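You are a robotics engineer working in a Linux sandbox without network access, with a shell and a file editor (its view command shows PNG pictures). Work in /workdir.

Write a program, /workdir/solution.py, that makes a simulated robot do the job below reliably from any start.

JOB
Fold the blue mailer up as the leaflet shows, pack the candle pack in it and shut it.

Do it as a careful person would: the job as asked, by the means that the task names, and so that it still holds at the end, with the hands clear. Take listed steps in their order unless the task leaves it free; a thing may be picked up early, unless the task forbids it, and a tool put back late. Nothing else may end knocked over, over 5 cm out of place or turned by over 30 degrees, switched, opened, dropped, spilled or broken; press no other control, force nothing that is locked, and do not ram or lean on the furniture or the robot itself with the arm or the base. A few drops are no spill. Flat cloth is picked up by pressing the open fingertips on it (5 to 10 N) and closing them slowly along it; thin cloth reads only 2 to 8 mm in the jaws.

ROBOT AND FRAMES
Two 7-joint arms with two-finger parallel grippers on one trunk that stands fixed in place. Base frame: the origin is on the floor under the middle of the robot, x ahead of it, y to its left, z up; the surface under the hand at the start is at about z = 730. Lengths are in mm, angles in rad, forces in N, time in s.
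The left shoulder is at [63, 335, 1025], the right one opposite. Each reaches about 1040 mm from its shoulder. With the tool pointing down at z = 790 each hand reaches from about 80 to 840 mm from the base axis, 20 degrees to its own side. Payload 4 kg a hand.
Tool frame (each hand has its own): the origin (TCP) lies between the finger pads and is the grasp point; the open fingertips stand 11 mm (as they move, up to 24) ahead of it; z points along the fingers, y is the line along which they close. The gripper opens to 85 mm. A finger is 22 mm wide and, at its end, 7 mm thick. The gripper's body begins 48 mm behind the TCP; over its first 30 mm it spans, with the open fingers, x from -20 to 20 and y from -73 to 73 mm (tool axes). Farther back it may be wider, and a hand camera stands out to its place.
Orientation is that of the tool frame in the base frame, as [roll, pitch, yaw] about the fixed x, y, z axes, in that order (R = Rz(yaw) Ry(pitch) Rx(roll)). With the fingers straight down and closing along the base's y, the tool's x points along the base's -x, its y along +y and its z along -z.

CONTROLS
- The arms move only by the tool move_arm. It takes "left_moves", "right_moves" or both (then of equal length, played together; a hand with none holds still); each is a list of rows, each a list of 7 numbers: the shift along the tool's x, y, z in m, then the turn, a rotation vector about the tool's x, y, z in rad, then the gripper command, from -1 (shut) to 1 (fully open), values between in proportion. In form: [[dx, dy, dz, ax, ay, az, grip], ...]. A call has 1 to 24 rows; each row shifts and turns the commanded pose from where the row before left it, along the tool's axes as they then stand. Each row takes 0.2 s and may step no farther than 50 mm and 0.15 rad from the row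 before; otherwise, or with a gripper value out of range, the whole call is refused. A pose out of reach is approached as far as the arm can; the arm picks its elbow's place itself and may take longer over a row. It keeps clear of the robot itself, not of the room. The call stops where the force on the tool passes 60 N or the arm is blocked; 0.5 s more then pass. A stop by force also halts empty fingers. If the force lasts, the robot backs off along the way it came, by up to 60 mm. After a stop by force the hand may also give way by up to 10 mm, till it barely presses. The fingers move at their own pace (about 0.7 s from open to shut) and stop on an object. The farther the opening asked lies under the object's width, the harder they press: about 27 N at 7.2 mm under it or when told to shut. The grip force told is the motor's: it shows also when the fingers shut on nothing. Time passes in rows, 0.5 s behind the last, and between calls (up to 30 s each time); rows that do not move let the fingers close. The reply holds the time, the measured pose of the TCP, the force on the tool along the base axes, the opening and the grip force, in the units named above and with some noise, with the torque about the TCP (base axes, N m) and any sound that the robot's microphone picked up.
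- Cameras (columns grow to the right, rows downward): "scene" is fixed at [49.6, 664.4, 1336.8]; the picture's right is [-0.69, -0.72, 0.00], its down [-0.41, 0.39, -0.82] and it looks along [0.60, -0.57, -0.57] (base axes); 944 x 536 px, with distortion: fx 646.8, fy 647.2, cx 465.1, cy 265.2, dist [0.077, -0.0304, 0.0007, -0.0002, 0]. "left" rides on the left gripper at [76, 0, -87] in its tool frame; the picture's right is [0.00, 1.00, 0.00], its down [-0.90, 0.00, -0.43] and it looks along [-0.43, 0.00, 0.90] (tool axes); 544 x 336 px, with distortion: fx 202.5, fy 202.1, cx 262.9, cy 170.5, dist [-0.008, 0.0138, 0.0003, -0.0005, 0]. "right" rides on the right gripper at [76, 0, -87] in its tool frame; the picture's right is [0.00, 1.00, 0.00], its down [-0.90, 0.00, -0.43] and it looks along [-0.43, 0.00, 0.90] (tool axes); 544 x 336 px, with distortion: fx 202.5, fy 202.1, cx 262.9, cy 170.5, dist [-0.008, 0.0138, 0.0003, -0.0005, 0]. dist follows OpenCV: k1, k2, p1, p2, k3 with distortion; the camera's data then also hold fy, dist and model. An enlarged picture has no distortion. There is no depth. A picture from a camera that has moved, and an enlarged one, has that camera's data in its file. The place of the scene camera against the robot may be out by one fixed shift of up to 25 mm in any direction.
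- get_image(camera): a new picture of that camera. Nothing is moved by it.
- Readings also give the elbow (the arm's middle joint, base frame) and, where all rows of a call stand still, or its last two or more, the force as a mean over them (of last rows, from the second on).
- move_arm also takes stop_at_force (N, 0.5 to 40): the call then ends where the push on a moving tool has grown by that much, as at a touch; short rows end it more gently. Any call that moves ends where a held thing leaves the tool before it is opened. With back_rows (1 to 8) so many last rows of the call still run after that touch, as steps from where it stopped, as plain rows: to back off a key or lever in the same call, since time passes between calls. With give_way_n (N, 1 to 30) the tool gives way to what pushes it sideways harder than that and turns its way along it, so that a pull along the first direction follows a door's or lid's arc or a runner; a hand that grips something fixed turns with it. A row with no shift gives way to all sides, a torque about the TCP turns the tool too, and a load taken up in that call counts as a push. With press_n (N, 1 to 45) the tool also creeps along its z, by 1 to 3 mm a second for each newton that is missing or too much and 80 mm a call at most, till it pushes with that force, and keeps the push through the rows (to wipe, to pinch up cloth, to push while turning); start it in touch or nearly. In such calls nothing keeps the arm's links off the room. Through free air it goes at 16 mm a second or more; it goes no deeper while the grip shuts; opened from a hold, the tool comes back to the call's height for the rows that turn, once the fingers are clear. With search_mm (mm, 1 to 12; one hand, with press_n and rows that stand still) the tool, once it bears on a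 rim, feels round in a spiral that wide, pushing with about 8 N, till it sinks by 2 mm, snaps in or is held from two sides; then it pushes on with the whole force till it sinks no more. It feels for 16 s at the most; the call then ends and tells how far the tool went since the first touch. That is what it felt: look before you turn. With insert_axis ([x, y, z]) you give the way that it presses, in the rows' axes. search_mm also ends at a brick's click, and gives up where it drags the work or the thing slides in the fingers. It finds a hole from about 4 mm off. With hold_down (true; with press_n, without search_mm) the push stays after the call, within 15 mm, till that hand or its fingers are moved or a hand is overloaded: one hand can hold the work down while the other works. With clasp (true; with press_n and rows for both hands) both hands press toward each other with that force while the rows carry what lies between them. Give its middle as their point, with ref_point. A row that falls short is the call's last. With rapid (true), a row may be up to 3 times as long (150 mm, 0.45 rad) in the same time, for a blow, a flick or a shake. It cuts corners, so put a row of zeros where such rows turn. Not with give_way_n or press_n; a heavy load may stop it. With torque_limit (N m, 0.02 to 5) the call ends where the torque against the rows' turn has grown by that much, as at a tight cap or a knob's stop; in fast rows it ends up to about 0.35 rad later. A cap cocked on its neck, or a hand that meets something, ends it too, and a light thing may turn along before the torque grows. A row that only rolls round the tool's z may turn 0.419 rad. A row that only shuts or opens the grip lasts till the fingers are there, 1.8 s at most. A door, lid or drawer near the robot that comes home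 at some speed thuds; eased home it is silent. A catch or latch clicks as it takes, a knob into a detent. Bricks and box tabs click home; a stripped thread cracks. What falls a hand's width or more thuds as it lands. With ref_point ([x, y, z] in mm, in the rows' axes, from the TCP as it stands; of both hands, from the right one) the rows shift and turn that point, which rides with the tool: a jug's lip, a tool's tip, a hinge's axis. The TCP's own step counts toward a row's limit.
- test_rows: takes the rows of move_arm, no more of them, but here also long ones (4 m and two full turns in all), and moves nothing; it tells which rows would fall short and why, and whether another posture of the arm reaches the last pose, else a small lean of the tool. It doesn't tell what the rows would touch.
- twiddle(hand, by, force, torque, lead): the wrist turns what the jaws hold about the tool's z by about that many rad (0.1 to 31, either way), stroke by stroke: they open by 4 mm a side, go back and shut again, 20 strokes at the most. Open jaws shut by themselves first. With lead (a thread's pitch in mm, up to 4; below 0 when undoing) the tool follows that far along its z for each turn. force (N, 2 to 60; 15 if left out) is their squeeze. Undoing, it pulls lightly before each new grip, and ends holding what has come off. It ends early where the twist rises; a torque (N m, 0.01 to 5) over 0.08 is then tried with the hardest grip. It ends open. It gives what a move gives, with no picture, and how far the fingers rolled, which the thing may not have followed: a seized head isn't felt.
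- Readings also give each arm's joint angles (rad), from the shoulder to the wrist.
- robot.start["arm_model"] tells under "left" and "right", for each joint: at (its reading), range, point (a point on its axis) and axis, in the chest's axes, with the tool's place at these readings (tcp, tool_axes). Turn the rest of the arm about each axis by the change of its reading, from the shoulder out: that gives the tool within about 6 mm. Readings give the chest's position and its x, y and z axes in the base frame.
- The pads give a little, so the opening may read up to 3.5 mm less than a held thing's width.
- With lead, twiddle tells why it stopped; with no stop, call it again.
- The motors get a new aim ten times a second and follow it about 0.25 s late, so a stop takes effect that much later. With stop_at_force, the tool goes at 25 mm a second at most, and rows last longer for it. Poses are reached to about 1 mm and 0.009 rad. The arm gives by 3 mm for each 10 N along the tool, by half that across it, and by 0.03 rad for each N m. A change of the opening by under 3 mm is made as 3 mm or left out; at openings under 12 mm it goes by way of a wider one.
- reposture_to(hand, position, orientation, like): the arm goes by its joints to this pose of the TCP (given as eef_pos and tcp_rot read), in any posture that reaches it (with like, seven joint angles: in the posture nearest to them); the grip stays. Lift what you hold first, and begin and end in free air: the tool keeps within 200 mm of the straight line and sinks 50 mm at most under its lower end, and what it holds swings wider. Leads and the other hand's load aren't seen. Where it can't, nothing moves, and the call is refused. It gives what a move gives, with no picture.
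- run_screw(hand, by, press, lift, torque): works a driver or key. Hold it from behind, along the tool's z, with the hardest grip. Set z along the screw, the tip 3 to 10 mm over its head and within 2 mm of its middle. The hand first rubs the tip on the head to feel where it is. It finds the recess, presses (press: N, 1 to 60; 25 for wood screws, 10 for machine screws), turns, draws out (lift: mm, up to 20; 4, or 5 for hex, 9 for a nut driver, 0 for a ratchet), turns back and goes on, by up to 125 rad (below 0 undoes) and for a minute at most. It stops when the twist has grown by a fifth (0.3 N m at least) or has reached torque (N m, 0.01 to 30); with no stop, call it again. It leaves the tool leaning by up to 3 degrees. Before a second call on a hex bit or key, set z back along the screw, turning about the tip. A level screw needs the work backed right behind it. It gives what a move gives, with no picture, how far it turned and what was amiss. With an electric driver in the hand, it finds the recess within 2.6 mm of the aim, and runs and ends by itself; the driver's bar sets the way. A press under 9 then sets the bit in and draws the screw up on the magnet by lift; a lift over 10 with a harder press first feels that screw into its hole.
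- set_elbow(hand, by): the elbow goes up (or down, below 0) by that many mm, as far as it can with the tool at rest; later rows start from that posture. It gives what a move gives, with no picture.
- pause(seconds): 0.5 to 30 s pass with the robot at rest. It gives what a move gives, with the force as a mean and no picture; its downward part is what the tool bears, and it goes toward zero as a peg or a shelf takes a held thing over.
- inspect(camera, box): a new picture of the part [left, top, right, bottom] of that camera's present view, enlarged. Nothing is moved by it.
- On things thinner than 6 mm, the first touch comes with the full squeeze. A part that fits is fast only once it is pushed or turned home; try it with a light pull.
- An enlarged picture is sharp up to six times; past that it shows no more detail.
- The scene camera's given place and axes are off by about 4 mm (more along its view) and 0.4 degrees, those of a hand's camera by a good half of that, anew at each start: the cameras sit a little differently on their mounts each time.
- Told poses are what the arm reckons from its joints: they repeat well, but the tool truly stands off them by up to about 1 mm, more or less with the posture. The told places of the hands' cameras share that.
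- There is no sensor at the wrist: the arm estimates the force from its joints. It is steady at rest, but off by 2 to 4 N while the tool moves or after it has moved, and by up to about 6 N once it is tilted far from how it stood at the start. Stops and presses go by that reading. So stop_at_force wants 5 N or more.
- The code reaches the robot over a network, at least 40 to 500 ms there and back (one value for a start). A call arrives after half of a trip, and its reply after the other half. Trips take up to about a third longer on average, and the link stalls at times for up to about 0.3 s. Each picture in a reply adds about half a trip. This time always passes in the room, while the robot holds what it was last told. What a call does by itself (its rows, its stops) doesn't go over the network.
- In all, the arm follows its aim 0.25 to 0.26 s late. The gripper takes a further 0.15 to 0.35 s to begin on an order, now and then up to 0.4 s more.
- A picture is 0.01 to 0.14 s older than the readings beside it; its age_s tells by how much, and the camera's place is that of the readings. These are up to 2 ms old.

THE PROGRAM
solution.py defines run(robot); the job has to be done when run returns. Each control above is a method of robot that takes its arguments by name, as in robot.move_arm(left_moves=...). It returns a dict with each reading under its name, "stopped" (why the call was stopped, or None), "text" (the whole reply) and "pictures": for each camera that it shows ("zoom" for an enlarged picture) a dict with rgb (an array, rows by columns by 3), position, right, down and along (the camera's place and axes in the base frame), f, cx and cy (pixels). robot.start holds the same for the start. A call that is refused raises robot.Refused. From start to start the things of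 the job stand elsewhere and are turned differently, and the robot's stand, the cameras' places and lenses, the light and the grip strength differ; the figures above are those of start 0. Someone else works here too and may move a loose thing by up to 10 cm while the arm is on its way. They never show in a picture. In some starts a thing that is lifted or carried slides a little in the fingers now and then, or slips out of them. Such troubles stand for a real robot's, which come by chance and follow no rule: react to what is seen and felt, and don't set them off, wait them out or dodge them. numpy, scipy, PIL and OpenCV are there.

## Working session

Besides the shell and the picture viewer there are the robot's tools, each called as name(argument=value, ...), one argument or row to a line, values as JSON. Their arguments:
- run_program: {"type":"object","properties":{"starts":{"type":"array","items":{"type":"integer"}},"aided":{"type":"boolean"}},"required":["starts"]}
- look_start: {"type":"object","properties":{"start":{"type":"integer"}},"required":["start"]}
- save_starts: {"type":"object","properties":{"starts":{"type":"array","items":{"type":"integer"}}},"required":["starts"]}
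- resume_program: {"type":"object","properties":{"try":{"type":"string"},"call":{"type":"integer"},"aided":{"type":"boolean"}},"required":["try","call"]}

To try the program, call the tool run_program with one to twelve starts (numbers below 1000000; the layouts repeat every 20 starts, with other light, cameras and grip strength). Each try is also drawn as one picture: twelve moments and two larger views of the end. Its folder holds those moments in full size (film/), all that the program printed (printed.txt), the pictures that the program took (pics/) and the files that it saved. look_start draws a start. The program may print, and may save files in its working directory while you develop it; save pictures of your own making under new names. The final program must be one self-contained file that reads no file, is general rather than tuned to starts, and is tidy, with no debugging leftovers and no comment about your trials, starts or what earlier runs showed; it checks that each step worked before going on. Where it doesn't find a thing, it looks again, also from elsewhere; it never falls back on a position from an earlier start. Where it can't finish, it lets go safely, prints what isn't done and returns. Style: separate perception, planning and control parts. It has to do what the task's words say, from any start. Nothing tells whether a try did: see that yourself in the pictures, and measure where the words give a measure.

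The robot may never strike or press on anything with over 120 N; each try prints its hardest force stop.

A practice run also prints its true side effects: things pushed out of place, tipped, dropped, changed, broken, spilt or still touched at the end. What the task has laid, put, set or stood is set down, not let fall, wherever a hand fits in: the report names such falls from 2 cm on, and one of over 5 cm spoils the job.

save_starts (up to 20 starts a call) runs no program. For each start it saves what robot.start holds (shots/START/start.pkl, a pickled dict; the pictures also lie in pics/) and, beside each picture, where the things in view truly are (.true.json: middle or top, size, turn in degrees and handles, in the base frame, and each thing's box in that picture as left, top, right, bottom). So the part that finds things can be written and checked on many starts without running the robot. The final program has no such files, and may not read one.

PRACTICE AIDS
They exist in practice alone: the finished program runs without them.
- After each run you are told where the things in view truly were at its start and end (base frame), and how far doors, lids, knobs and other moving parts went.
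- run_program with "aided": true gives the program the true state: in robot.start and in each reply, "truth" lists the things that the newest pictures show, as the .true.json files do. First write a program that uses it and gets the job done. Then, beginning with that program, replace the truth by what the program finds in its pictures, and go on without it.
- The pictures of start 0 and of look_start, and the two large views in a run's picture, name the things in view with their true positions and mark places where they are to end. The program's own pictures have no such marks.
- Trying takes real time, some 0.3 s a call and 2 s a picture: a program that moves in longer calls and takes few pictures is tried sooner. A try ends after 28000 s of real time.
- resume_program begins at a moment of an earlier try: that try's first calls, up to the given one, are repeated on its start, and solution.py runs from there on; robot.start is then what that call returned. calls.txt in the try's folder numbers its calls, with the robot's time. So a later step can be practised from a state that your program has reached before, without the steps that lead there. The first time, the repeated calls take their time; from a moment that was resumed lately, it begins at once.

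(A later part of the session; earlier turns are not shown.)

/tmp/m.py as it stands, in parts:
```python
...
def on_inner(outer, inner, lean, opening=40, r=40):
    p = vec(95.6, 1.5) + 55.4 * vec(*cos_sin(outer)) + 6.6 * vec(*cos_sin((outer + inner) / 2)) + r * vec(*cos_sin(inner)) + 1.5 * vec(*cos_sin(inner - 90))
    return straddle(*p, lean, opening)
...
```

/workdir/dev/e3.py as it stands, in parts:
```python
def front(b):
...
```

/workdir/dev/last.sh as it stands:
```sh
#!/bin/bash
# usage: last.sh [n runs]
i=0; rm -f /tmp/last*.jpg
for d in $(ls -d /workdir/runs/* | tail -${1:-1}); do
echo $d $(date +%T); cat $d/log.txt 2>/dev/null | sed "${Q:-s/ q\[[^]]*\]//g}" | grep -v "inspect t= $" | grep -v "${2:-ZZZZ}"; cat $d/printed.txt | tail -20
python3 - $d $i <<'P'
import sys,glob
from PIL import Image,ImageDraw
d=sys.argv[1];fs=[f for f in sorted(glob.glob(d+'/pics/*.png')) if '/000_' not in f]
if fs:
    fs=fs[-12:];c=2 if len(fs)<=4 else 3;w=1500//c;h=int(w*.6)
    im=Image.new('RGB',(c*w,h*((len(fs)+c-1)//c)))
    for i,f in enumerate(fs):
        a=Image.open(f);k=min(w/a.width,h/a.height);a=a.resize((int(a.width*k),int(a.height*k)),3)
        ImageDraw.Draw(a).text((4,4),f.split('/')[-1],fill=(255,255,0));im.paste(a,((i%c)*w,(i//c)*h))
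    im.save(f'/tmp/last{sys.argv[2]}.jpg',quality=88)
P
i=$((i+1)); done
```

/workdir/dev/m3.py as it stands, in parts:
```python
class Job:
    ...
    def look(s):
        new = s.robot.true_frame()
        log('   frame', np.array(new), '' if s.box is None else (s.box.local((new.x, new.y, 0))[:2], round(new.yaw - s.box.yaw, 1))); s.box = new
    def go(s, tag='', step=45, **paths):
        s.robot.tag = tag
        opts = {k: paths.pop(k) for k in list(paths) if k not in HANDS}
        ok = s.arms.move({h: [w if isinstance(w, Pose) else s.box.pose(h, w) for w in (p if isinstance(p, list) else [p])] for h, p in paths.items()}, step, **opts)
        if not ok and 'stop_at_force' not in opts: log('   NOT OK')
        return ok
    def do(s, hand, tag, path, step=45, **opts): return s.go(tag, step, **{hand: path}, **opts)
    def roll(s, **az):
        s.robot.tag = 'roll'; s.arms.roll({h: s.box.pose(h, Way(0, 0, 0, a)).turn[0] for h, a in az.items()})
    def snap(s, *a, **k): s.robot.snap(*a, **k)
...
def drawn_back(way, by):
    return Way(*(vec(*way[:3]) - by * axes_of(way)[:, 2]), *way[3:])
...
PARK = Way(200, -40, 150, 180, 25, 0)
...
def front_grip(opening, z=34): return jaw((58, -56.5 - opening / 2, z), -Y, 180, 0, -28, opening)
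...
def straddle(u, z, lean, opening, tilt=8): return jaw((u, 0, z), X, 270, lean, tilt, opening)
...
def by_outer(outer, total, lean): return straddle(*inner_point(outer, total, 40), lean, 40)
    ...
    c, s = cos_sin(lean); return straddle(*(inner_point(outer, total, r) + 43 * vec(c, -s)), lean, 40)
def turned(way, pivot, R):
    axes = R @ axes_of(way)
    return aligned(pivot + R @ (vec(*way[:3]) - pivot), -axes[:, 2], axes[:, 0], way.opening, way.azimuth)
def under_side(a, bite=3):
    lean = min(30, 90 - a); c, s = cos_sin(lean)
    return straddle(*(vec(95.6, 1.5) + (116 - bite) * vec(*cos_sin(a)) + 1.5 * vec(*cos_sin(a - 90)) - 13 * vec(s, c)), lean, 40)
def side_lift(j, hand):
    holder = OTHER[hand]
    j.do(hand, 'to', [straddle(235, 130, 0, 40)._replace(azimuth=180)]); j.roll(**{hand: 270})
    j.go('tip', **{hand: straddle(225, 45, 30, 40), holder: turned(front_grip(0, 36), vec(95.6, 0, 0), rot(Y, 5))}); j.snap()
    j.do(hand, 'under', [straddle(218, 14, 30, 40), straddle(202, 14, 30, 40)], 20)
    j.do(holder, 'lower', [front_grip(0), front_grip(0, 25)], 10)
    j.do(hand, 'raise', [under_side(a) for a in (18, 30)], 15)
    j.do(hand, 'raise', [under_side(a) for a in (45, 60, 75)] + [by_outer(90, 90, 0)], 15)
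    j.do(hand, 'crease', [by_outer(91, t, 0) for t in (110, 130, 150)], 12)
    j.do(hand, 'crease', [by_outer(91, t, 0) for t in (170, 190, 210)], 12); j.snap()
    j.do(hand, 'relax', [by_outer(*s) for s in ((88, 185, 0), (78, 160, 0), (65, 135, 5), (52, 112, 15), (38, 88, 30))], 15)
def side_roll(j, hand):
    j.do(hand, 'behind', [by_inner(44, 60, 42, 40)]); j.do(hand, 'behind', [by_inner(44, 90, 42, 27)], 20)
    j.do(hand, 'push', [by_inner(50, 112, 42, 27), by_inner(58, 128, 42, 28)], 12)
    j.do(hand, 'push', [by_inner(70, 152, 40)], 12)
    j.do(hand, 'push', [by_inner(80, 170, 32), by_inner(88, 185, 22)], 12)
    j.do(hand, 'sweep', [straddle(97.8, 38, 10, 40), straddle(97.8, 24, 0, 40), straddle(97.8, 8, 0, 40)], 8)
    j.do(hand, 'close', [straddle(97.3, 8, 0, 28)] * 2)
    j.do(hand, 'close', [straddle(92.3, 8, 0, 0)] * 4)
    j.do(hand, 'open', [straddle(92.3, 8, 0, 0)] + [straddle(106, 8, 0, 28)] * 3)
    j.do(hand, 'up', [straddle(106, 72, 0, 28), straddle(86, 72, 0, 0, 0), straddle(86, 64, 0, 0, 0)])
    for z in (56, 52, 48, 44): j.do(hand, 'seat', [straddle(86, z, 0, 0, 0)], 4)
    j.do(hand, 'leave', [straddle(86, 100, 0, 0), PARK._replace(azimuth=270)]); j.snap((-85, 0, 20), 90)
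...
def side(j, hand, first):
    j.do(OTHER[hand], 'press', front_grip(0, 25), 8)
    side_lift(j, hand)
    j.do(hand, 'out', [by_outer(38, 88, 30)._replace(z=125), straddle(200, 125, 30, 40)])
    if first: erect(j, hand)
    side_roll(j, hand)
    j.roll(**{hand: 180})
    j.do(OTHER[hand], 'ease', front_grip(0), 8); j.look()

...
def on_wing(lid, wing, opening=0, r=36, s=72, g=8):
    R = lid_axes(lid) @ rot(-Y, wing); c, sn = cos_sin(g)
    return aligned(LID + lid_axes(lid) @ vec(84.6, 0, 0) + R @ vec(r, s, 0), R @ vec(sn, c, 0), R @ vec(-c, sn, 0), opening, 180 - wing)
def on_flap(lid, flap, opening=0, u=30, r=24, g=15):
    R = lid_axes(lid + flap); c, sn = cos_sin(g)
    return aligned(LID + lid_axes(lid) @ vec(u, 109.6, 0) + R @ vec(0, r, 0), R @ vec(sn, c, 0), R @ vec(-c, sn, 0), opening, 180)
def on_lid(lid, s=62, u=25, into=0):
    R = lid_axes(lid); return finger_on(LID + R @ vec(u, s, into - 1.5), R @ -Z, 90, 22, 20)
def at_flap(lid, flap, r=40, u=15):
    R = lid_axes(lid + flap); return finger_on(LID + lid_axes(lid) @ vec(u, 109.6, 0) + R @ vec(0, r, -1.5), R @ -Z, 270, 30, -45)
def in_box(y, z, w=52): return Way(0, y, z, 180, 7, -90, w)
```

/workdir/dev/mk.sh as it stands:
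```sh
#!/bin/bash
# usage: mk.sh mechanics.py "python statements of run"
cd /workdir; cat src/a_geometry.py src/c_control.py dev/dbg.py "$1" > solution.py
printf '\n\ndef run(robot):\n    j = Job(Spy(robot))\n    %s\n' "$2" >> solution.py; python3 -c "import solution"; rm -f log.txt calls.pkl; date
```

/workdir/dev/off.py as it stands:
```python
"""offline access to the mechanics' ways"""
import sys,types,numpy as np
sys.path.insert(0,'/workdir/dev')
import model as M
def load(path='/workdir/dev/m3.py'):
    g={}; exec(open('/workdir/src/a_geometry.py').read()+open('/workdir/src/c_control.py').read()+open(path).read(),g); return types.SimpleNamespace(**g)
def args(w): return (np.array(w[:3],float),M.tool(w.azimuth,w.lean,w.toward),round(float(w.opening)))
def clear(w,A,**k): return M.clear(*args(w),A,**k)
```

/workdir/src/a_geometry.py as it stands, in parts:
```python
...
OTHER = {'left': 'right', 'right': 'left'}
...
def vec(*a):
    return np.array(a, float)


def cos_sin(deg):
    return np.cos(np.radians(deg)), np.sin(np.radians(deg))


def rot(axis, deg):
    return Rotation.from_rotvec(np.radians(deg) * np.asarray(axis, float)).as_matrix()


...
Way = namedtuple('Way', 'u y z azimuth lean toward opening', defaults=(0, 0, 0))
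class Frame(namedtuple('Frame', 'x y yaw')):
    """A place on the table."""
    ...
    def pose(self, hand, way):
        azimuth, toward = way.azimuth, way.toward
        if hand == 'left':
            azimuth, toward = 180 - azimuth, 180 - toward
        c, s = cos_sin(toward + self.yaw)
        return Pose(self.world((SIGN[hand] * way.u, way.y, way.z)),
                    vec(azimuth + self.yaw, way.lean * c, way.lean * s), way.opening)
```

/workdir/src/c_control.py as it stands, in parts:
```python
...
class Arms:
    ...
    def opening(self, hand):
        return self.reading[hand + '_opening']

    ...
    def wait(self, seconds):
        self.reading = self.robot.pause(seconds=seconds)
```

```bash
cd /workdir && sed -i 's/R @ -Z, 270, 30, -45)/R @ -Z, 90, 30, -35)/' dev/m3.py && python3 /tmp/t1.py | tail -17
python3 - <<'E'
s=open('/workdir/dev/m3.py').read()
a=s.index("def side_lift("); b=s.index("    j.do(hand, 'raise', [under_side(a) for a in (45, 60, 75)]")
s=s[:a]+"""def side_lift(j, hand):
    holder = OTHER[hand]
    j.do(hand, 'to', [straddle(235, 130, 0, 40)._replace(azimuth=180)]); j.roll(**{hand: 270})
    for attempt in range(4):
        j.go('tip', **{hand: straddle(225, 45, 30, 40), holder: turned(front_grip(0, 36), vec(95.6, 0, 0), rot(Y, 5))})
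        j.do(hand, 'under', [straddle(218, 14, 30, 40), straddle(202, 14, 30, 40)], 20)
        j.do(holder, 'lower', [front_grip(0), front_grip(0, 25)], 10)
        j.do(hand, 'raise', [under_side(a) for a in (18, 30)], 15)
        if j.robot.T[hand[0] + 'ow'] > 8: break
        j.do(holder, 'regrip', [front_grip(0)] + [front_grip(24)] * 3); j.look(); j.do(holder, 'regrip', [front_grip(24)] + [front_grip(0)] * 3)
"""+s[b:]
s=s.replace("for z in (56, 52, 48, 44): j.do(hand, 'seat', [straddle(86, z, 0, 0, 0)], 4)","j.do(hand, 'seat', [straddle(86, 42, 0, 0, 0)], 4)")
s+='''
def pack(j):
    t = j.robot.all['candle pack']; f = Frame(*t['centre'][:2], j.box.yaw + (t['yaw'] - j.box.yaw + 90) % 180 - 90)
    at = lambda z, w: f.pose('right', Way(0, 0, z, 180, 0, 0, w))
    j.go('release', left=[front_grip(24)] * 3 + [drawn_back(front_grip(24), 60), PARK], right=[at(150, 80)]); j.look()
    j.go('pick', right=[at(50, 80), at(20, 80)] + [at(20, 0)] * 4)
    j.go('lift', 25, right=[at(110, 0)])
    put = lambda y, z, w=0: in_box(y, z, w)
    j.go('carry', 30, right=[put(-25, 130), put(-8, 80)])
    j.go('down', 12, right=[put(-5, 23 + 3.5 - 5)])
    j.go('open', right=[put(-5, 23 + 3.5 - 5)._replace(z=17.5, opening=64)] * 3); j.snap()
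    j.go('up', 30, right=[put(-8, 70, 64), put(-25, 130, 64), PARK]); j.snap()
def drag(j, goal):
    j.look(); w = front_grip(20, 42)
    j.do('left', 'take', [drawn_back(w, 60), w] + [front_grip(0, 42)] * 3, 30)
    j.box = goal; j.do('left', 'drag', front_grip(0, 41), 15); j.look()
def flap(j):
    j.do('left', 'press', front_grip(0, 35), 8)
    w = on_flap(0, 0, 30)
    j.do('right', 'to flap', [drawn_back(w, 70)._replace(u=150), drawn_back(w, 70), w] + [on_flap(0, 0)] * 3)
    j.do('right', 'tilt', [on_flap(-f / 10, f) for f in (15, 30, 45, 58)]); j.snap((0, 0, 100))
    j.do('right', 'tilt back', [on_flap(0, f) for f in (40, 18)])
    w = on_flap(0, 18, 30); j.do('right', 'off', [w] * 3 + [drawn_back(w, 60), Way(200, 20, 240, 180, 10, 0, 30)])
    w = front_grip(20, 42); j.do('left', 'release', [front_grip(0, 42)] + [w] * 3 + [drawn_back(w, 60), Way(200, -20, 200, 180, 10, 0, 30)]); j.look()
def both(j, tag, path, step=45): return j.go(tag, step, left=path, right=path)
def wings(j):
    w = on_wing(0, 0, 30)
    both(j, 'to wings', [drawn_back(w, 70), w] + [on_wing(0, 0)] * 3, 30)
    both(j, 'roll', [on_wing(0, a) for a in (24, 48, 72, 96)]); j.snap((0, 0, 100))
    down = lambda w, dz: w._replace(z=w.z - dz)
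    both(j, 'swing', [down(on_wing(a, 95), 3) for a in (10, 20, 28)])
    both(j, 'swing', [down(on_wing(a, 95), 4) for a in (36, 45)]); j.snap((0, 0, 100))
def shut(j):
    w = on_wing(45, 93, 16)
    j.do('right', 'let go', [on_wing(45, 95)] + [w] * 3 + [drawn_back(w, 55), Way(130, -20, 190, 90, 25, -20, 0)], 30)
    j.do('right', 'to lid', [drawn_back(on_lid(45), 60), on_lid(45, into=-3), on_lid(46)], 25)
    j.do('left', 'let go', [on_wing(45, 95)] + [w] * 3 + [drawn_back(w, 55), Way(110, -90, 190, 90, 30, -35, 0)], 30); j.snap((0, 0, 100))
    j.do('left', 'to flap', [drawn_back(at_flap(46, 10), 40), at_flap(48, 15)], 25)
    for part in (((50, 30, 40), (52, 50, 40)), ((55, 70, 40), (58, 90, 42)), ((61, 106, 42),), ((66, 107, 34), (72, 106, 24))):
        j.go('guide', 10, left=[at_flap(*s) for s in part], right=[on_lid(s[0]) for s in part]); j.snap((0, 0, 60), 130)
    j.do('left', 'leave', [at_flap(72, 106, 24)._replace(y=-90, z=100), PARK._replace(azimuth=90)], 30)
    j.do('right', 'close', [on_lid(80), on_lid(90), on_lid(90, into=14)], 8); j.arms.wait(10)
    j.do('right', 'leave', [on_lid(90, into=-30), PARK._replace(azimuth=90)], 20); j.arms.wait(5); j.snap((0, 0, 40), 130)
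'''
open('/workdir/dev/m3.py','w').write(s)
E
dev/mk.sh dev/m3.py "j.arms.aim['right'] = j.box.pose('right', front_grip(0, 25)); side_roll(j, 'left'); j.roll(left=180); j.do('right', 'ease', front_grip(0), 8); j.look(); hand_over(j,'left'); side(j,'right',False); pack(j); drag(j, Frame(545,10,-90)); flap(j); wings(j); shut(j)"
```

```text
lid 50 [ 25.  16. 104.  90.  22.  20.   0.] lid:-42 hands 93 108
guide 50 20 [ 15. -60. 151.  90.  30. -35.   0.] tf:-4 hands 65
guide 52 45 [ 15. -69. 126.  90.  30. -35.   0.] tf:-13 hands 73
guide 55 70 [ 15. -69. 103.  90.  30. -35.   0.] tf:-18 hands 64
guide 58 90 [ 15. -67.  85.  90.  30. -35.   0.] tf:-13 hands 57
guide 61 105 [ 15. -60.  72.  90.  30. -35.   0.] tf:-12 hands 54
guide 66 106 [ 15. -60.  69.  90.  30. -35.   0.] tf:-19 lid:10 fw:10 hands 54
guide 72 106 [ 15. -60.  67.  90.  30. -35.   0.] tf:-25 fw:8 lid:9 hands 50
[25. -4. 62. 90. 22. 20.  0.] lid:-54
lid       l [  50,  75,  -4,  57, -20]  [  51,  72,  -3,  62, -13] 
lid       r [  51,  73,  -3,  58, -22]  [  58,  57,  -1,  64, -28] 
g0        l [  26, 116, -10,  13, -19]  [  26, 116, -25,  18,   6] 
g0        r [  27, 114,  -3,  13, -28]  [  34, 102,  15,  19, -49] 
g1        l [  37, 120, -23,  -2,  -2]  [  37, 120, -62,   5,  48] 
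g1        r [  38, 118, -63,  -2,  35]  [  43, 105,  49,   8, -81] 
w45       l [  48, 131, -59, -66,  10]  [  48, 136, -45, -66,   9] 
w45       r [  48, 128, -61, -65,  12]  [  51, 113, -69, -62,  24] 
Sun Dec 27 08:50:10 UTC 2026
```

```bash
cd /workdir && python3 - <<'E'
s=open('/workdir/dev/m3.py').read()
s=s.replace("[at(50, 80), at(20, 80)] + [at(20, 0)] * 4","[at(50, 80), at(25, 80)] + [at(14, 0)] * 4")
s=s.replace("[put(-5, 23 + 3.5 - 5)])","[put(-5, 18.5)])").replace("[put(-5, 23 + 3.5 - 5)._replace(z=17.5, opening=64)] * 3","[put(-5, 24.5, 64)] * 3")
open('/workdir/dev/m3.py','w').write(s)
E
dev/mk.sh dev/m3.py "j.arms.aim['right'] = j.box.pose('right', front_grip(0, 25)); side_roll(j, 'left'); j.roll(left=180); j.do('right', 'ease', front_grip(0), 8); j.look(); hand_over(j,'left'); side(j,'right',False); pack(j); drag(j, Frame(545,10,-90)); flap(j); wings(j); shut(j)"
```

```text
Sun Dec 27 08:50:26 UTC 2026
```

resume_program(
  try="runs/030_start4",
  call=71,
  aided=true,
)

```text
start 4: the program ran to its end; ended at 392 s after 89 calls; force stops 0; side effects: none; picture: runs/034_start4/film.png
truly, at the start (base frame, mm): blue mailer middle [478.0, 100.0, 731.0], turned -66.0 degrees; candle pack middle [644.0, -190.0, 748.0], turned -6.0 degrees; blue mailer inside top [482.0, 102.0, 733.0], turned -66.0 degrees; cooker leg middle [510.0, -315.0, 798.0], turned -90.0 degrees; cooker leg middle [555.0, -315.0, 798.0], turned -90.0 degrees; cooker leg middle [600.0, -315.0, 798.0], turned -90.0 degrees; cooker leg middle [645.0, -315.0, 798.0], turned -90.0 degrees; blue mailer right inner wall middle [554.0, -68.0, 731.0], turned to 0.0 degrees (shut 90.0, open 0.0); blue mailer right wall top middle [541.0, -41.0, 731.0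], turned to 0.0 degrees (shut 90.0, open 0.0); blue mailer right front ear middle [451.0, -41.0, 731.0], turned to -0.0 degrees (shut 90.0, open 0.0); blue mailer right outer wall middle [529.0, -13.0, 731.0], turned to -0.0 degrees (shut 90.0, open 0.0); blue mailer left back ear middle [506.0, 241.0, 731.0], turned to 0.0 degrees (shut 90.0, open 0.0); wick knob middle [427.0, -355.0, 739.0], turned 90.0 degrees; blue mailer left outer wall middle [428.0, 213.0, 731.0], turned to -0.0 degrees (shut 90.0, open 0.0); blue mailer back wall middle [555.0, 134.0, 731.0], turned to -0.0 degrees (shut 90.0, open 0.0); blue mailer left wall top middle [416.0, 241.0, 731.0], turned to 0.0 degrees (shut 90.0, open 0.0)
truly, at the end (base frame, mm): blue mailer middle [473.0, 16.0, 732.0], turned -105.0 degrees; candle pack middle [633.0, 10.0, 748.0], turned -89.0 degrees; blue mailer inside top [477.0, 15.0, 733.0], turned -105.0 degrees; blue mailer left lid wing middle [513.0, 105.0, 829.0], turned to 52.4 degrees (shut 90.0, open 0.0); blue mailer right lid wing middle [462.0, -81.0, 829.0], turned to 55.0 degrees (shut 90.0, open 0.0); cooker leg middle [510.0, -315.0, 798.0], turned -90.0 degrees; cooker leg middle [555.0, -315.0, 798.0], turned -90.0 degrees; blue mailer left wall top middle [497.0, 105.0, 786.0], turned to 95.0 degrees (shut 90.0, open 0.0); blue mailer right inner wall middle [424.0, -160.0, 747.0], turned to -1.0 degrees (shut 90.0, open 0.0); blue mailer left outer wall middle [498.0, 108.0, 759.0], turned to 89.5 degrees (shut 90.0, open 0.0); blue mailer right back ear middle [477.0, -88.0, 757.0], turned to 74.8 degrees (shut 90.0, open 0.0); blue mailer left front ear middle [467.0, 113.0, 758.0], turned to 89.5 degrees (shut 90.0, open 0.0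); cooker leg middle [600.0, -315.0, 798.0], turned -90.0 degrees; blue mailer left inner wall middle [496.0, 102.0, 759.0], turned to 84.4 degrees (shut 90.0, open 0.0); blue mailer right wall top middle [432.0, -133.0, 737.0], turned to 14.9 degrees (shut 90.0, open 0.0); blue mailer left back ear middle [527.0, 97.0, 757.0], turned to 89.5 degrees (shut 90.0, open 0.0)
truly, parts that move: blue mailer right inner wall turns from 90 (shut) to 0 (open) degrees: 0 at the start, -1.1 to 12.9 on the way, -1 at the end; blue mailer right wall top turns from 90 (shut) to 0 (open) degrees: 0 at the start, 0 to 14.9 on the way, 14.9 at the end; blue mailer right front ear turns from 90 (shut) to 0 (open) degrees: -0 at the start, -0 to 105.6 on the way, 76.4 at the end; blue mailer right outer wall turns from 90 (shut) to 0 (open) degrees: -0 at the start, -0 to 15 on the way, 4.8 at the end; blue mailer left back ear turns from 90 (shut) to 0 (open) degrees: 0 at the start, 0 to 89.7 on the way, 89.5 at the end; blue mailer left outer wall turns from 90 (shut) to 0 (open) degrees: -0 at the start, -0 to 90.2 on the way, 89.5 at the end; blue mailer back wall turns from 90 (shut) to 0 (open) degrees: -0 at the start, -0 to 91.4 on the way, 91.4 at the end; blue mailer left wall top turns from 90 (shut) to 0 (open) degrees: 0 at the start, 0 to 98.9 on the way, 95 at the end
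```

```bash
cd /workdir && dev/last.sh 1 | tail -n +8
```

```text
[6] sweep t=211.2 L(78,-0,10) F(-1,-1,5) w40.8 -> lbe=90 lfe=90 liw=45 low=90 lwt=99
[7] close t=212.9 L(84,-1,9) F(1,-2,1) w27.9 -> bm=(0,0,2|-0,0) liw=60 lwt=98
[8] close t=214.4 L(94,-0,11) F(5,-2,5) w9.6 -> bm=(-1,1,1|-0,0) liw=109 lwt=71
[9] open t=216.3 L(92,-1,9) F(-0,-1,-0) w28.5 -> liw=101 lwt=78
[10] up t=218.3 L(86,-1,64) F(1,-2,2) -> bm=(-1,1,2|-0,0)
[11] seat t=220.2 L(83,-0,52) F(-1,-7,21) heard: click, click -> bm=(-1,1,1|-0,0) bw=88 liw=86 lwt=95
[12] leave t=222.1 L(200,-41,150) F(1,-0,0) -> bm=(-2,0,2|-0,0) liw=85 lwt=94
[13] get_image t= 
[15] roll t=225.2 L(201,-41,150) F(2,-0,1) 
[16] ease t=226.4 R(59,-57,39) F(-0,0,-1) w2.7 -> bm=(2,-1,3|-0,1)
   frame [485.7  91.8 -92.9] (array([ 2.1, -0.9]), np.float64(-0.1))
[17] take t=230.2 L(58,-57,39) F(2,-1,-1) w2.7 -> bm=(0,-1,3|-0,1)
[18] give t=233.8 R(202,-41,149) F(1,-0,-0) -> bm=(0,-1,2|-0,1)
   frame [485.1  92.5 -92.8] (array([-0.6, -0.7]), np.float64(0.1))
[19] press t=234.9 L(57,-56,38) F(0,-3,16) w3.3 -> bm=(0,1,2|-0,0)
[20] to t=236.4 R(216,-2,131) F(2,2,-0) w39.6 
[21] roll t=238.1 R(216,-1,132) F(2,1,-1) w39.6 
[22] tip t=239.8 L(61,-57,44) F(1,-0,-2) w2.7 R(209,-1,56) F(0,0,-1) w39.6 -> bm=(-3,0,11|1,4)
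[23] under t=241.9 R(187,-2,25) F(1,-0,0) w39.6 -> bm=(-2,-1,11|1,4)
[24] lower t=242.9 L(58,-56,38) F(4,-5,18) w3.3 -> bm=(-2,0,2|1,0) fw=91 riw=3 row=7 rwt=4
[25] raise t=244.3 R(173,-1,57) F(3,0,-2) w39.9 -> bm=(-2,0,1|1,0) fw=90 riw=13 row=15 rwt=14
[26] raise t=247.0 R(78,-0,105) F(1,2,-1) w39.6 -> bm=(-2,1,2|1,0) liw=86 row=4
[27] crease t=249.0 R(41,-1,86) F(1,1,-0) w39.6 
[28] crease t=250.9 R(40,-0,46) F(0,2,1) w39.6 -> rwt=15
[30] relax t=254.3 R(132,-1,92) F(-1,-1,-0) w39.6 -> bm=(-1,1,2|-0,0) riw=-1
[31] out t=255.8 R(185,-1,137) F(-1,1,-1) w39.6 
[32] behind t=257.0 R(180,-2,65) F(1,0,-0) w39.6 
[33] behind t=258.1 R(160,-1,58) F(2,-0,-1) w39.6 
[34] push t=259.6 R(130,-0,64) F(1,-1,-0) w39.6 
[35] push t=260.7 R(110,-0,62) F(1,1,-0) w39.6 
[36] push t=262.3 R(89,-0,56) F(1,1,-0) w39.6 
[37] sweep t=265.9 R(78,-2,11) F(0,-2,2) w43.5 -> bm=(-1,2,1|1,0) bw=91 rbe=100 rfe=106
[38] close t=267.2 R(83,-2,11) F(0,-1,2) w30.3 -> bm=(-2,2,1|1,0) rbe=97 rfe=101
[39] close t=268.7 R(93,-2,12) F(1,-2,2) w2.7 -> rbe=88 rfe=89
[40] open t=270.6 R(93,0,10) F(0,1,-0) w27.9 -> bm=(-1,2,2|1,0) rbe=77 rfe=77
[41] up t=272.2 R(87,-1,64) F(1,1,0) -> bm=(-1,1,2|1,0) lid=0
[42] seat t=274.1 R(87,-1,42) F(0,1,1) -> bm=(-1,1,2|-0,0)
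[43] leave t=276.7 R(201,-40,149) F(-0,-0,-1) 
[45] roll t=279.8 R(201,-40,150) F(1,-1,-0) 
[46] ease t=280.9 L(58,-57,39) F(3,-2,-2) w2.7 -> bm=(-1,-1,3|-0,1)
   frame [484.4  93.6 -92.7] (array([-1.1, -0.7]), np.float64(0.1))
[47] release t=285.6 L(201,-41,149) F(2,-1,1) R(278,171,150) F(1,1,-0) w80.4 -> bm=(0,0,1|-0,0)
   frame [484.   93.8 -93. ] (array([-0.1, -0.4]), np.float64(-0.3))
[48] pick t=289.1 R(276,173,22) F(1,0,5) w55.2 -> cp=(276,175,18|87,0)
[49] lift t=290.5 R(277,173,114) F(0,2,-4) w55.2 -> cp=(276,175,110|87,0)
[50] carry t=294.1 R(0,-8,85) F(1,1,-3) w55.2 -> bm=(-123,-86,1|-31,0) cp=(1,-9,81|1,7) lid=2 rbe=76 rlw=1
[51] down t=296.0 R(-10,-3,53) F(7,-1,39) w55.2 -> bm=(-122,-85,4|-31,3) cp=(-9,-3,49|1,7) lid=1 rfe=76
[52] open t=297.7 R(-10,-2,55) F(6,-1,39) w64.5 -> bm=(-123,-86,4|-31,3) cp=(-10,-2,18|1,0)
[54] up t=301.4 R(201,-42,150) F(0,1,-1) -> bm=(-123,-86,1|-32,0) lid=0
   frame [ 405.1  221.1 -124.8] (array([-123.1,  -85.5]), np.float64(-31.8))
[56] take t=305.4 L(58,-58,46) F(1,-2,1) w2.7 -> bm=(1,-1,1|-0,0)
[57] drag t=309.6 L(58,-57,47) F(6,-2,3) w2.7 -> bm=(0,-1,2|0,1) cp=(0,84,18|0,0) fw=91
   frame [543.7  10.1 -90.1] (array([-0.1, -1.3]), np.float64(-0.1))
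[58] press t=310.5 L(57,-56,46) F(5,-2,11) w3.3 -> bm=(0,0,2|0,0)
[59] to flap t=314.8 R(32,56,191) F(1,1,-1) w3.3 -> lid=-1
[60] tilt t=318.0 R(31,46,182) F(2,0,6) w3.3 -> bm=(0,0,1|0,0) bw=88 cp=(0,87,18|0,0) fw=90 tf=55
[62] tilt back t=321.1 R(31,49,190) F(-1,0,1) w3.3 -> bw=89 lid=1 tf=18
[63] off t=324.1 R(201,17,240) F(-0,1,-1) w30.0 -> bm=(0,0,2|0,0) tf=19
[64] release t=327.3 L(201,-21,201) F(1,-0,-1) w30.3 -> bm=(-1,-2,1|0,0)
   frame [541.5  11.2 -90. ] (array([-1.1, -2.2]), np.float64(0.1))
[65] to wings t=331.0 L(121,57,129) F(1,-1,2) w2.7 R(123,56,129) F(1,0,-1) w2.7 -> bm=(-1,0,2|0,0) rlw=0
[66] roll t=334.1 L(81,21,129) F(0,-1,2) w3.3 R(82,21,129) F(-0,2,-2) w3.3 -> bm=(1,-1,2|0,0) bw=90 lid=0 llw=95 rlw=96
[67] inspect t= -> bm=(0,0,2|0,0) llw=96 rlw=95
[68] swing t=336.6 L(81,-7,102) F(-3,-0,4) w3.3 R(82,-8,102) F(-1,4,4) w3.3 -> bm=(0,4,1|0,0) cp=(1,92,18|1,0) lid=27 llw=94 lwt=93
[69] swing t=339.3 L(81,-19,79) F(-5,1,3) w3.3 R(82,-20,78) F(-2,4,0) w3.3 -> bm=(0,2,2|0,0) lid=46 row=5
[71] let go t=346.7 R(132,-21,191) F(2,0,-1) -> bm=(-1,4,2|1,0) bw=91 rbe=75 rlw=55
[72] to lid t=349.2 R(27,19,107) F(1,2,1) 
[73] let go t=357.8 L(111,-90,190) F(0,-1,-1) -> bm=(4,-18,1|-3,0) lid=30 llw=81
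[74] inspect t= -> lid=29
[75] to flap t=360.2 L(17,-56,159) F(3,-4,5) -> bm=(6,-14,1|-8,0) lid=28 liw=85 llw=55 lwt=94 tf=54
[76] guide t=361.9 L(15,-69,123) F(1,-1,4) R(27,15,104) F(1,4,4) -> bm=(6,-22,2|-7,0) lid=30 liw=84 llw=53 low=89 lwt=96 tf=94
[78] guide t=363.8 L(16,-69,84) F(2,-3,2) R(27,10,99) F(2,4,6) -> bm=(5,-30,2|-10,0) lid=28 low=90 lwt=95 tf=81
[80] guide t=365.3 L(16,-62,71) F(0,-7,2) R(26,10,99) F(2,6,6) -> bm=(4,-30,2|-11,0) tf=98
[82] guide t=366.8 L(16,-63,67) F(-0,-5,1) R(27,10,96) F(3,12,18) -> bm=(4,-30,1|-11,0) lid=30 llw=52 low=89 lwt=96 tf=101
[84] leave t=369.9 L(201,-40,150) F(1,-0,1) -> bm=(1,-50,2|-15,0) lid=26 low=90 lwt=95 tf=54
[85] close t=371.8 R(27,-5,48) F(0,0,1) -> bm=(-5,-68,2|-15,0)
[86] pause t=382.5 L(201,-40,150) F(1,-1,0) R(27,-5,48) F(0,0,0) 
[87] leave t=385.8 R(201,-42,150) F(1,1,-2) 
[88] pause t=391.5 L(201,-40,150) F(1,-2,-0) R(201,-42,150) F(-0,0,-1) 
```

```bash
cd /workdir
python3 - <<'E'
s=open('/workdir/dev/m3.py').read()
s=s.replace("def under_side(a, bite=3):","def under_side(a, bite=.5):").replace("- 13 * vec(s, c)), lean, 40)","- 17 * vec(s, c)), lean, 40)")
s=s.replace("[straddle(218, 14, 30, 40), straddle(202, 14, 30, 40)]","[straddle(218, 12, 30, 40), straddle(200, 10, 30, 40)]")
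s=s.replace("[under_side(a) for a in (45, 60, 75)] + [by_outer(90, 90, 0)]","[under_side(45), under_side(60, 2), under_side(75, 2), by_outer(90, 90, 0)]")
s=s.replace("j.go('lift', 25, right=[at(110, 0)])","j.go('lift', 25, right=[at(185, 0)])").replace("[put(-25, 130), put(-8, 80)]","[put(-35, 185)._replace(u=210), put(-35, 150), put(-8, 80)]")
s=s.replace("straddle(86, 42, 0, 0, 0)","straddle(86, 44, 0, 0, 0)")
s=s.replace("def on_lid(lid, s=62,","def on_lid(lid, s=70,")
s=s.replace("on_lid(45, into=-3), on_lid(46)], 25)","on_lid(45, into=-3), on_lid(47)], 25)\n    j.go('on', 10, left=down(on_wing(49, 94), 3), right=on_lid(52))")
s=s.replace("    j.do('left', 'let go', [on_wing(45, 95)] + [w] * 3","    w = on_wing(49, 93, 16); j.do('left', 'let go', [on_wing(49, 94)] + [w] * 3")
s=s.replace("    down = lambda w, dz: w._replace(z=w.z - dz)\n","").replace("def both(","def down(w, dz): return w._replace(z=w.z - dz)\ndef both(")
s=s.replace("[drawn_back(at_flap(46, 10), 40), at_flap(48, 15)]","[drawn_back(at_flap(50, 10), 40), at_flap(52, 15)]").replace("((50, 30, 40), (52, 50, 40)), ((55, 70, 40)","((53, 30, 40), (54, 50, 40)), ((56, 70, 40)")
s=s.replace("    j.do(OTHER[hand], 'ease', front_grip(0), 8); j.look()","    j.do(OTHER[hand], 'ease', front_grip(0, 31), 8); j.look(); assert j.robot.T[hand[0] + 'iw'] > 70")
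open('/workdir/dev/m3.py','w').write(s)
E
dev/mk.sh dev/m3.py "j.arms.aim['right'] = j.box.pose('right', front_grip(0, 25)); side_roll(j, 'left'); j.roll(left=180); j.do('right', 'ease', front_grip(0, 31), 8); j.look(); hand_over(j,'left'); side(j,'right',False); pack(j); drag(j, Frame(545,10,-90)); flap(j); wings(j); shut(j)"
```

```text
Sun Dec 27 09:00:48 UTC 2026
```

resume_program(
  try="runs/030_start4",
  call=71,
  aided=true,
)

```text
start 4: the program crashed; ended at 278 s after 46 calls; force stops 0; side effects: cb box front is still touched; picture: runs/035_start4/film.png
truly, at the start (base frame, mm): blue mailer middle [478.0, 100.0, 731.0], turned -66.0 degrees; candle pack middle [644.0, -190.0, 748.0], turned -6.0 degrees; blue mailer inside top [482.0, 102.0, 733.0], turned -66.0 degrees; cooker leg middle [510.0, -315.0, 798.0], turned -90.0 degrees; cooker leg middle [555.0, -315.0, 798.0], turned -90.0 degrees; cooker leg middle [600.0, -315.0, 798.0], turned -90.0 degrees; cooker leg middle [645.0, -315.0, 798.0], turned -90.0 degrees; blue mailer right inner wall middle [554.0, -68.0, 731.0], turned to 0.0 degrees (shut 90.0, open 0.0); blue mailer right wall top middle [541.0, -41.0, 731.0], turned to 0.0 degrees (shut 90.0, open 0.0); blue mailer right front ear middle [451.0, -41.0, 731.0], turned to -0.0 degrees (shut 90.0, open 0.0); blue mailer right outer wall middle [529.0, -13.0, 731.0], turned to -0.0 degrees (shut 90.0, open 0.0); blue mailer left back ear middle [506.0, 241.0, 731.0], turned to 0.0 degrees (shut 90.0, open 0.0); wick knob middle [427.0, -355.0, 739.0], turned 90.0 degrees; blue mailer left outer wall middle [428.0, 213.0, 731.0], turned to -0.0 degrees (shut 90.0, open 0.0); blue mailer back wall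 middle [555.0, 134.0, 731.0], turned to -0.0 degrees (shut 90.0, open 0.0); blue mailer left wall top middle [416.0, 241.0, 731.0], turned to 0.0 degrees (shut 90.0, open 0.0)
truly, at the end (base frame, mm): blue mailer middle [486.0, 91.0, 732.0], turned -92.0 degrees; candle pack middle [644.0, -190.0, 748.0], turned -6.0 degrees; blue mailer inside top [490.0, 91.0, 733.0], turned -92.0 degrees; blue mailer left front ear middle [459.0, 185.0, 758.0], turned to 89.5 degrees (shut 90.0, open 0.0); blue mailer left wall top middle [490.0, 184.0, 786.0], turned to 92.3 degrees (shut 90.0, open 0.0); blue mailer left inner wall middle [490.0, 180.0, 759.0], turned to 86.9 degrees (shut 90.0, open 0.0); blue mailer left outer wall middle [490.0, 187.0, 759.0], turned to 89.5 degrees (shut 90.0, open 0.0); blue mailer front wall middle [430.0, 94.0, 759.0], turned to 90.2 degrees (shut 90.0, open 0.0); blue mailer left back ear middle [522.0, 183.0, 757.0], turned to 89.5 degrees (shut 90.0, open 0.0); blue mailer left lid wing middle [545.0, 194.0, 843.0], turned to 0.0 degrees (shut 90.0, open 0.0); blue mailer back wall middle [542.0, 89.0, 759.0], turned to 90.9 degrees (shut 90.0, open 0.0); blue mailer lid middle [541.0, 89.0, 842.0], turned to 0.4 degrees (shut 90.0, open 0.0); blue mailer right lid wing middle [536.0, -15.0, 843.0], turned to -0.0 degrees (shut 90.0, open 0.0); blue mailer right inner wall middle [479.0, -90.0, 750.0], turned to -0.9 degrees (shut 90.0, open 0.0); blue mailer right front ear middle [450.0, -5.0, 758.0], turned to 77.0 degrees (shut 90.0, open 0.0); blue mailer right wall top middle [480.0, -62.0, 737.0], turned to 21.3 degrees (shut 90.0, open 0.0)
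truly, parts that move: blue mailer right inner wall turns from 90 (shut) to 0 (open) degrees: 0 at the start, -0.9 to 12.2 on the way, -0.9 at the end; blue mailer right wall top turns from 90 (shut) to 0 (open) degrees: 0 at the start, 0 to 21.3 on the way, 21.3 at the end; blue mailer right front ear turns from 90 (shut) to 0 (open) degrees: -0 at the start, -0 to 90 on the way, 77 at the end; blue mailer right outer wall turns from 90 (shut) to 0 (open) degrees: -0 at the start, -0 to 16.1 on the way, 4.5 at the end; blue mailer left back ear turns from 90 (shut) to 0 (open) degrees: 0 at the start, 0 to 89.7 on the way, 89.5 at the end; blue mailer left outer wall turns from 90 (shut) to 0 (open) degrees: -0 at the start, -0 to 90.2 on the way, 89.5 at the end; blue mailer back wall turns from 90 (shut) to 0 (open) degrees: -0 at the start, -0 to 91.3 on the way, 90.9 at the end; blue mailer left wall top turns from 90 (shut) to 0 (open) degrees: 0 at the start, 0 to 98.9 on the way, 92.3 at the end
Traceback (most recent call last):
  File "solution.py", line 464, in run
    j.arms.aim['right'] = j.box.pose('right', front_grip(0, 25)); side_roll(j, 'left'); j.roll(left=180); j.do('right', 'ease', front_grip(0, 31), 8); j.look(); hand_over(j,'left'); side(j,'right',False); pack(j); drag(j, Frame(545,10,-90)); flap(j); wings(j); shut(j)
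                                                                                                                                                                                      ~~~~^^^^^^^^^^^^^^^^^
  File "solution.py", line 401, in side
    j.do(OTHER[hand], 'ease', front_grip(0, 31), 8); j.look(); assert j.robot.T[hand[0] + 'iw'] > 70
                                                                      ^^^^^^^^^^^^^^^^^^^^^^^^^^^^^^
AssertionError
```

```bash
cd /workdir && dev/last.sh 1 | tail -n +13
```

```text
[11] seat t=220.0 L(83,-0,52) F(-2,-7,17) heard: click, click -> bm=(-1,1,1|-0,0) bw=88 liw=87 lwt=92
[12] leave t=222.0 L(200,-41,151) F(1,-2,-1) -> bm=(-2,0,2|-0,0) lwt=93
[13] get_image t= 
[15] roll t=224.7 L(201,-41,150) F(2,-1,-0) 
[16] ease t=225.8 R(58,-56,38) F(-0,0,3) w2.7 -> bm=(1,-1,2|-0,0)
   frame [486.3  92.8 -93. ] (array([ 1. , -0.4]), np.float64(-0.2))
[17] take t=229.5 L(58,-57,38) F(2,-2,1) w3.3 -> bm=(1,0,2|-0,0)
[18] give t=232.4 R(202,-41,150) F(1,-0,1) 
   frame [485.8  92.1 -92.9] (array([ 0.7, -0.4]), np.float64(0.0))
[19] press t=233.6 L(58,-56,38) F(4,-4,16) w2.7 
[20] to t=235.0 R(217,-1,132) F(1,1,-1) w39.6 
[21] roll t=236.9 R(216,-1,132) F(0,2,-0) w39.6 
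[22] tip t=238.5 L(62,-56,44) F(-0,-0,-4) w2.7 R(209,-1,57) F(1,0,-1) w39.6 -> bm=(-2,0,11|-0,4)
[23] under t=239.8 R(185,-1,21) F(2,0,-1) w39.6 -> bm=(-2,-1,11|-0,4)
[24] lower t=240.9 L(58,-57,38) F(6,-7,17) w3.3 -> bm=(0,-1,2|-0,0) fw=91 riw=4 row=7 rwt=4
[25] raise t=242.2 R(173,-1,55) F(3,1,-5) w39.9 -> bm=(0,0,1|1,0) fw=90 rfe=78 riw=12 row=16 rwt=14
[26] raise t=245.2 R(78,-0,106) F(1,1,-2) w39.6 -> bm=(0,1,2|1,0) lwt=92 rfe=77 row=5
[27] crease t=247.2 R(41,-0,87) F(2,2,-0) w39.6 
[28] crease t=249.1 R(40,-1,46) F(-0,1,0) w39.6 -> rwt=21
[30] relax t=252.6 R(132,-0,91) F(-0,1,-1) w39.6 -> riw=-1
[31] out t=254.1 R(185,-1,137) F(0,1,-1) w39.6 
[32] behind t=255.3 R(181,-1,64) F(1,-1,0) w39.6 -> bm=(1,1,2|1,0)
[33] behind t=256.4 R(161,-1,58) F(0,0,0) w39.6 
[34] push t=257.9 R(131,-0,63) F(2,-0,-2) w39.6 
[35] push t=259.1 R(110,-0,62) F(3,-0,-1) w39.6 -> bm=(1,1,2|-0,0)
[36] push t=260.6 R(90,0,55) F(1,2,-0) w39.6 
[37] sweep t=262.9 R(78,-1,10) F(1,1,0) w39.6 -> bm=(0,1,2|1,0) bw=91 rbe=73 rfe=86
[38] close t=264.6 R(84,-0,10) F(-1,2,-1) w27.6 -> bm=(1,1,2|1,0) rbe=70 rfe=87 row=4
[39] close t=266.1 R(94,-0,9) F(2,1,-1) w3.3 -> rbe=67 rfe=90
[40] open t=268.3 R(93,0,10) F(1,2,-1) w27.9 -> rfe=77
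[41] up t=269.8 R(88,-0,64) F(-0,1,-0) -> lid=0
[42] seat t=271.5 R(87,0,45) F(1,2,0) 
[43] leave t=274.2 R(201,-40,150) F(-0,-0,0) -> bm=(1,1,2|-0,0)
[45] roll t=277.1 R(202,-40,149) F(0,1,-1) 
[46] ease t=278.0 L(57,-56,37) F(1,-2,2) w2.7 -> bm=(1,0,2|1,0)
   frame [486.3  91.4 -92.4] (array([0.7, 0.5]), np.float64(0.6))
Traceback (most recent call last):
  File "solution.py", line 464, in run
    j.arms.aim['right'] = j.box.pose('right', front_grip(0, 25)); side_roll(j, 'left'); j.roll(left=180); j.do('right', 'ease', front_grip(0, 31), 8); j.look(); hand_over(j,'left'); side(j,'right',False); pack(j); drag(j, Frame(545,10,-90)); flap(j); wings(j); shut(j)
                                                                                                                                                                                      ~~~~^^^^^^^^^^^^^^^^^
  File "solution.py", line 401, in side
    j.do(OTHER[hand], 'ease', front_grip(0, 31), 8); j.look(); assert j.robot.T[hand[0] + 'iw'] > 70
                                                                      ^^^^^^^^^^^^^^^^^^^^^^^^^^^^^^
AssertionError
```

```bash
cd /workdir
python3 - <<'E'
s=open('/workdir/dev/m3.py').read()
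a=s.index("        j.do(hand, 'raise', [under_side(a) for a in (18, 30)], 15)"); b=s.index("    j.do(hand, 'crease', [by_outer(91, t, 0) for t in (110")
s=s[:a]+"""        j.do(hand, 'raise', [under_side(18), on_inner(15, 60, 40)], 15)
        j.do(hand, 'pinch', [on_inner(15, 60)] * 3)
        if j.arms.opening(hand) > 1.5: break
        j.do(holder, 'regrip', [front_grip(0)] + [front_grip(24)] * 3); j.look(); j.do(holder, 'regrip', [front_grip(24)] + [front_grip(0)] * 3)
    j.do(hand, 'pull', [on_inner(*p) for p in ((25, 60), (35, 62))], 15)
    j.do(hand, 'pull', [on_inner(*p) for p in ((50, 70), (70, 85), (88, 103))], 15)
    j.do(hand, 'open', [by_outer(88, 103, 0)] * 2)
"""+s[b:]
s=s.replace("def turned(","""def on_inner(outer, total, opening=0):
    u, z = vec(95.6, 1.5) + 55.4 * vec(*cos_sin(outer)) + 6.6 * vec(*cos_sin((outer + total) / 2)) + 34 * vec(*cos_sin(total))
    c, s = cos_sin(90 - total); return straddle(u + c * opening / 2, z - s * opening / 2, 90 - total, opening)
def turned(""")
s=s.replace("straddle(200, 10, 30, 40)]","straddle(199, 10, 30, 40)]")
open('/workdir/dev/m3.py','w').write(s)
E
dev/mk.sh dev/m3.py "j.arms.aim['right'] = j.box.pose('right', front_grip(0, 25)); side_roll(j, 'left'); j.roll(left=180); j.do('right', 'ease', front_grip(0, 31), 8); j.look(); hand_over(j,'left'); side(j,'right',False); pack(j); drag(j, Frame(545,10,-90)); flap(j); wings(j); shut(j)"
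```

```text
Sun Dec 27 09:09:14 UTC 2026
```

resume_program(
  try="runs/030_start4",
  call=71,
  aided=true,
)

```text
start 4: the program ran to its end; ended at 394 s after 93 calls; force stops 0; side effects: none; picture: runs/036_start4/film.png
truly, at the start (base frame, mm): blue mailer middle [478.0, 100.0, 731.0], turned -66.0 degrees; candle pack middle [644.0, -190.0, 748.0], turned -6.0 degrees; blue mailer inside top [482.0, 102.0, 733.0], turned -66.0 degrees; cooker leg middle [510.0, -315.0, 798.0], turned -90.0 degrees; cooker leg middle [555.0, -315.0, 798.0], turned -90.0 degrees; cooker leg middle [600.0, -315.0, 798.0], turned -90.0 degrees; cooker leg middle [645.0, -315.0, 798.0], turned -90.0 degrees; blue mailer right inner wall middle [554.0, -68.0, 731.0], turned to 0.0 degrees (shut 90.0, open 0.0); blue mailer right wall top middle [541.0, -41.0, 731.0], turned to 0.0 degrees (shut 90.0, open 0.0); blue mailer right front ear middle [451.0, -41.0, 731.0], turned to -0.0 degrees (shut 90.0, open 0.0); blue mailer right outer wall middle [529.0, -13.0, 731.0], turned to -0.0 degrees (shut 90.0, open 0.0); blue mailer left back ear middle [506.0, 241.0, 731.0], turned to 0.0 degrees (shut 90.0, open 0.0); wick knob middle [427.0, -355.0, 739.0], turned 90.0 degrees; blue mailer left outer wall middle [428.0, 213.0, 731.0], turned to -0.0 degrees (shut 90.0, open 0.0); blue mailer back wall middle [555.0, 134.0, 731.0], turned to -0.0 degrees (shut 90.0, open 0.0); blue mailer left wall top middle [416.0, 241.0, 731.0], turned to 0.0 degrees (shut 90.0, open 0.0)
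truly, at the end (base frame, mm): blue mailer middle [565.0, 5.0, 731.0], turned -96.0 degrees; candle pack middle [558.0, 3.0, 751.0], turned -95.0 degrees; cooker leg middle [510.0, -315.0, 798.0], turned -90.0 degrees; cooker leg middle [555.0, -315.0, 798.0], turned -90.0 degrees; blue mailer right wall top middle [555.0, -88.0, 787.0], turned to 87.5 degrees (shut 90.0, open 0.0); blue mailer right lid wing middle [551.0, -79.0, 787.0], turned to 88.2 degrees (shut 90.0, open 0.0); blue mailer left wall top middle [574.0, 97.0, 786.0], turned to 91.5 degrees (shut 90.0, open 0.0); cooker leg middle [600.0, -315.0, 798.0], turned -90.0 degrees; blue mailer left lid wing middle [569.0, 90.0, 787.0], turned to 88.2 degrees (shut 90.0, open 0.0); blue mailer right front ear middle [524.0, -84.0, 757.0], turned to 89.5 degrees (shut 90.0, open 0.0); blue mailer right outer wall middle [554.0, -91.0, 759.0], turned to 89.5 degrees (shut 90.0, open 0.0); blue mailer left front ear middle [543.0, 100.0, 757.0], turned to 89.5 degrees (shut 90.0, open 0.0); blue mailer right inner wall middle [555.0, -84.0, 760.0], turned to 91.8 degrees (shut 90.0, open 0.0); blue mailer left outer wall middle [575.0, 100.0, 759.0], turned to 89.5 degrees (shut 90.0, open 0.0); blue mailer right back ear middle [586.0, -91.0, 757.0], turned to 89.5 degrees (shut 90.0, open 0.0); blue mailer left inner wall middle [574.0, 93.0, 759.0], turned to 87.8 degrees (shut 90.0, open 0.0)
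truly, parts that move: blue mailer right inner wall turns from 90 (shut) to 0 (open) degrees: 0 at the start, 0 to 108.8 on the way, 91.8 at the end; blue mailer right wall top turns from 90 (shut) to 0 (open) degrees: 0 at the start, 0 to 99.2 on the way, 87.5 at the end; blue mailer right front ear turns from 90 (shut) to 0 (open) degrees: -0 at the start, -0 to 90 on the way, 89.5 at the end; blue mailer right outer wall turns from 90 (shut) to 0 (open) degrees: -0 at the start, -0 to 90.4 on the way, 89.5 at the end; blue mailer left back ear turns from 90 (shut) to 0 (open) degrees: 0 at the start, 0 to 89.6 on the way, 89.5 at the end; blue mailer left outer wall turns from 90 (shut) to 0 (open) degrees: -0 at the start, -0 to 90.1 on the way, 89.5 at the end; blue mailer back wall turns from 90 (shut) to 0 (open) degrees: -0 at the start, -0 to 91.4 on the way, 91.2 at the end; blue mailer left wall top turns from 90 (shut) to 0 (open) degrees: 0 at the start, 0 to 98.5 on the way, 91.5 at the end
```

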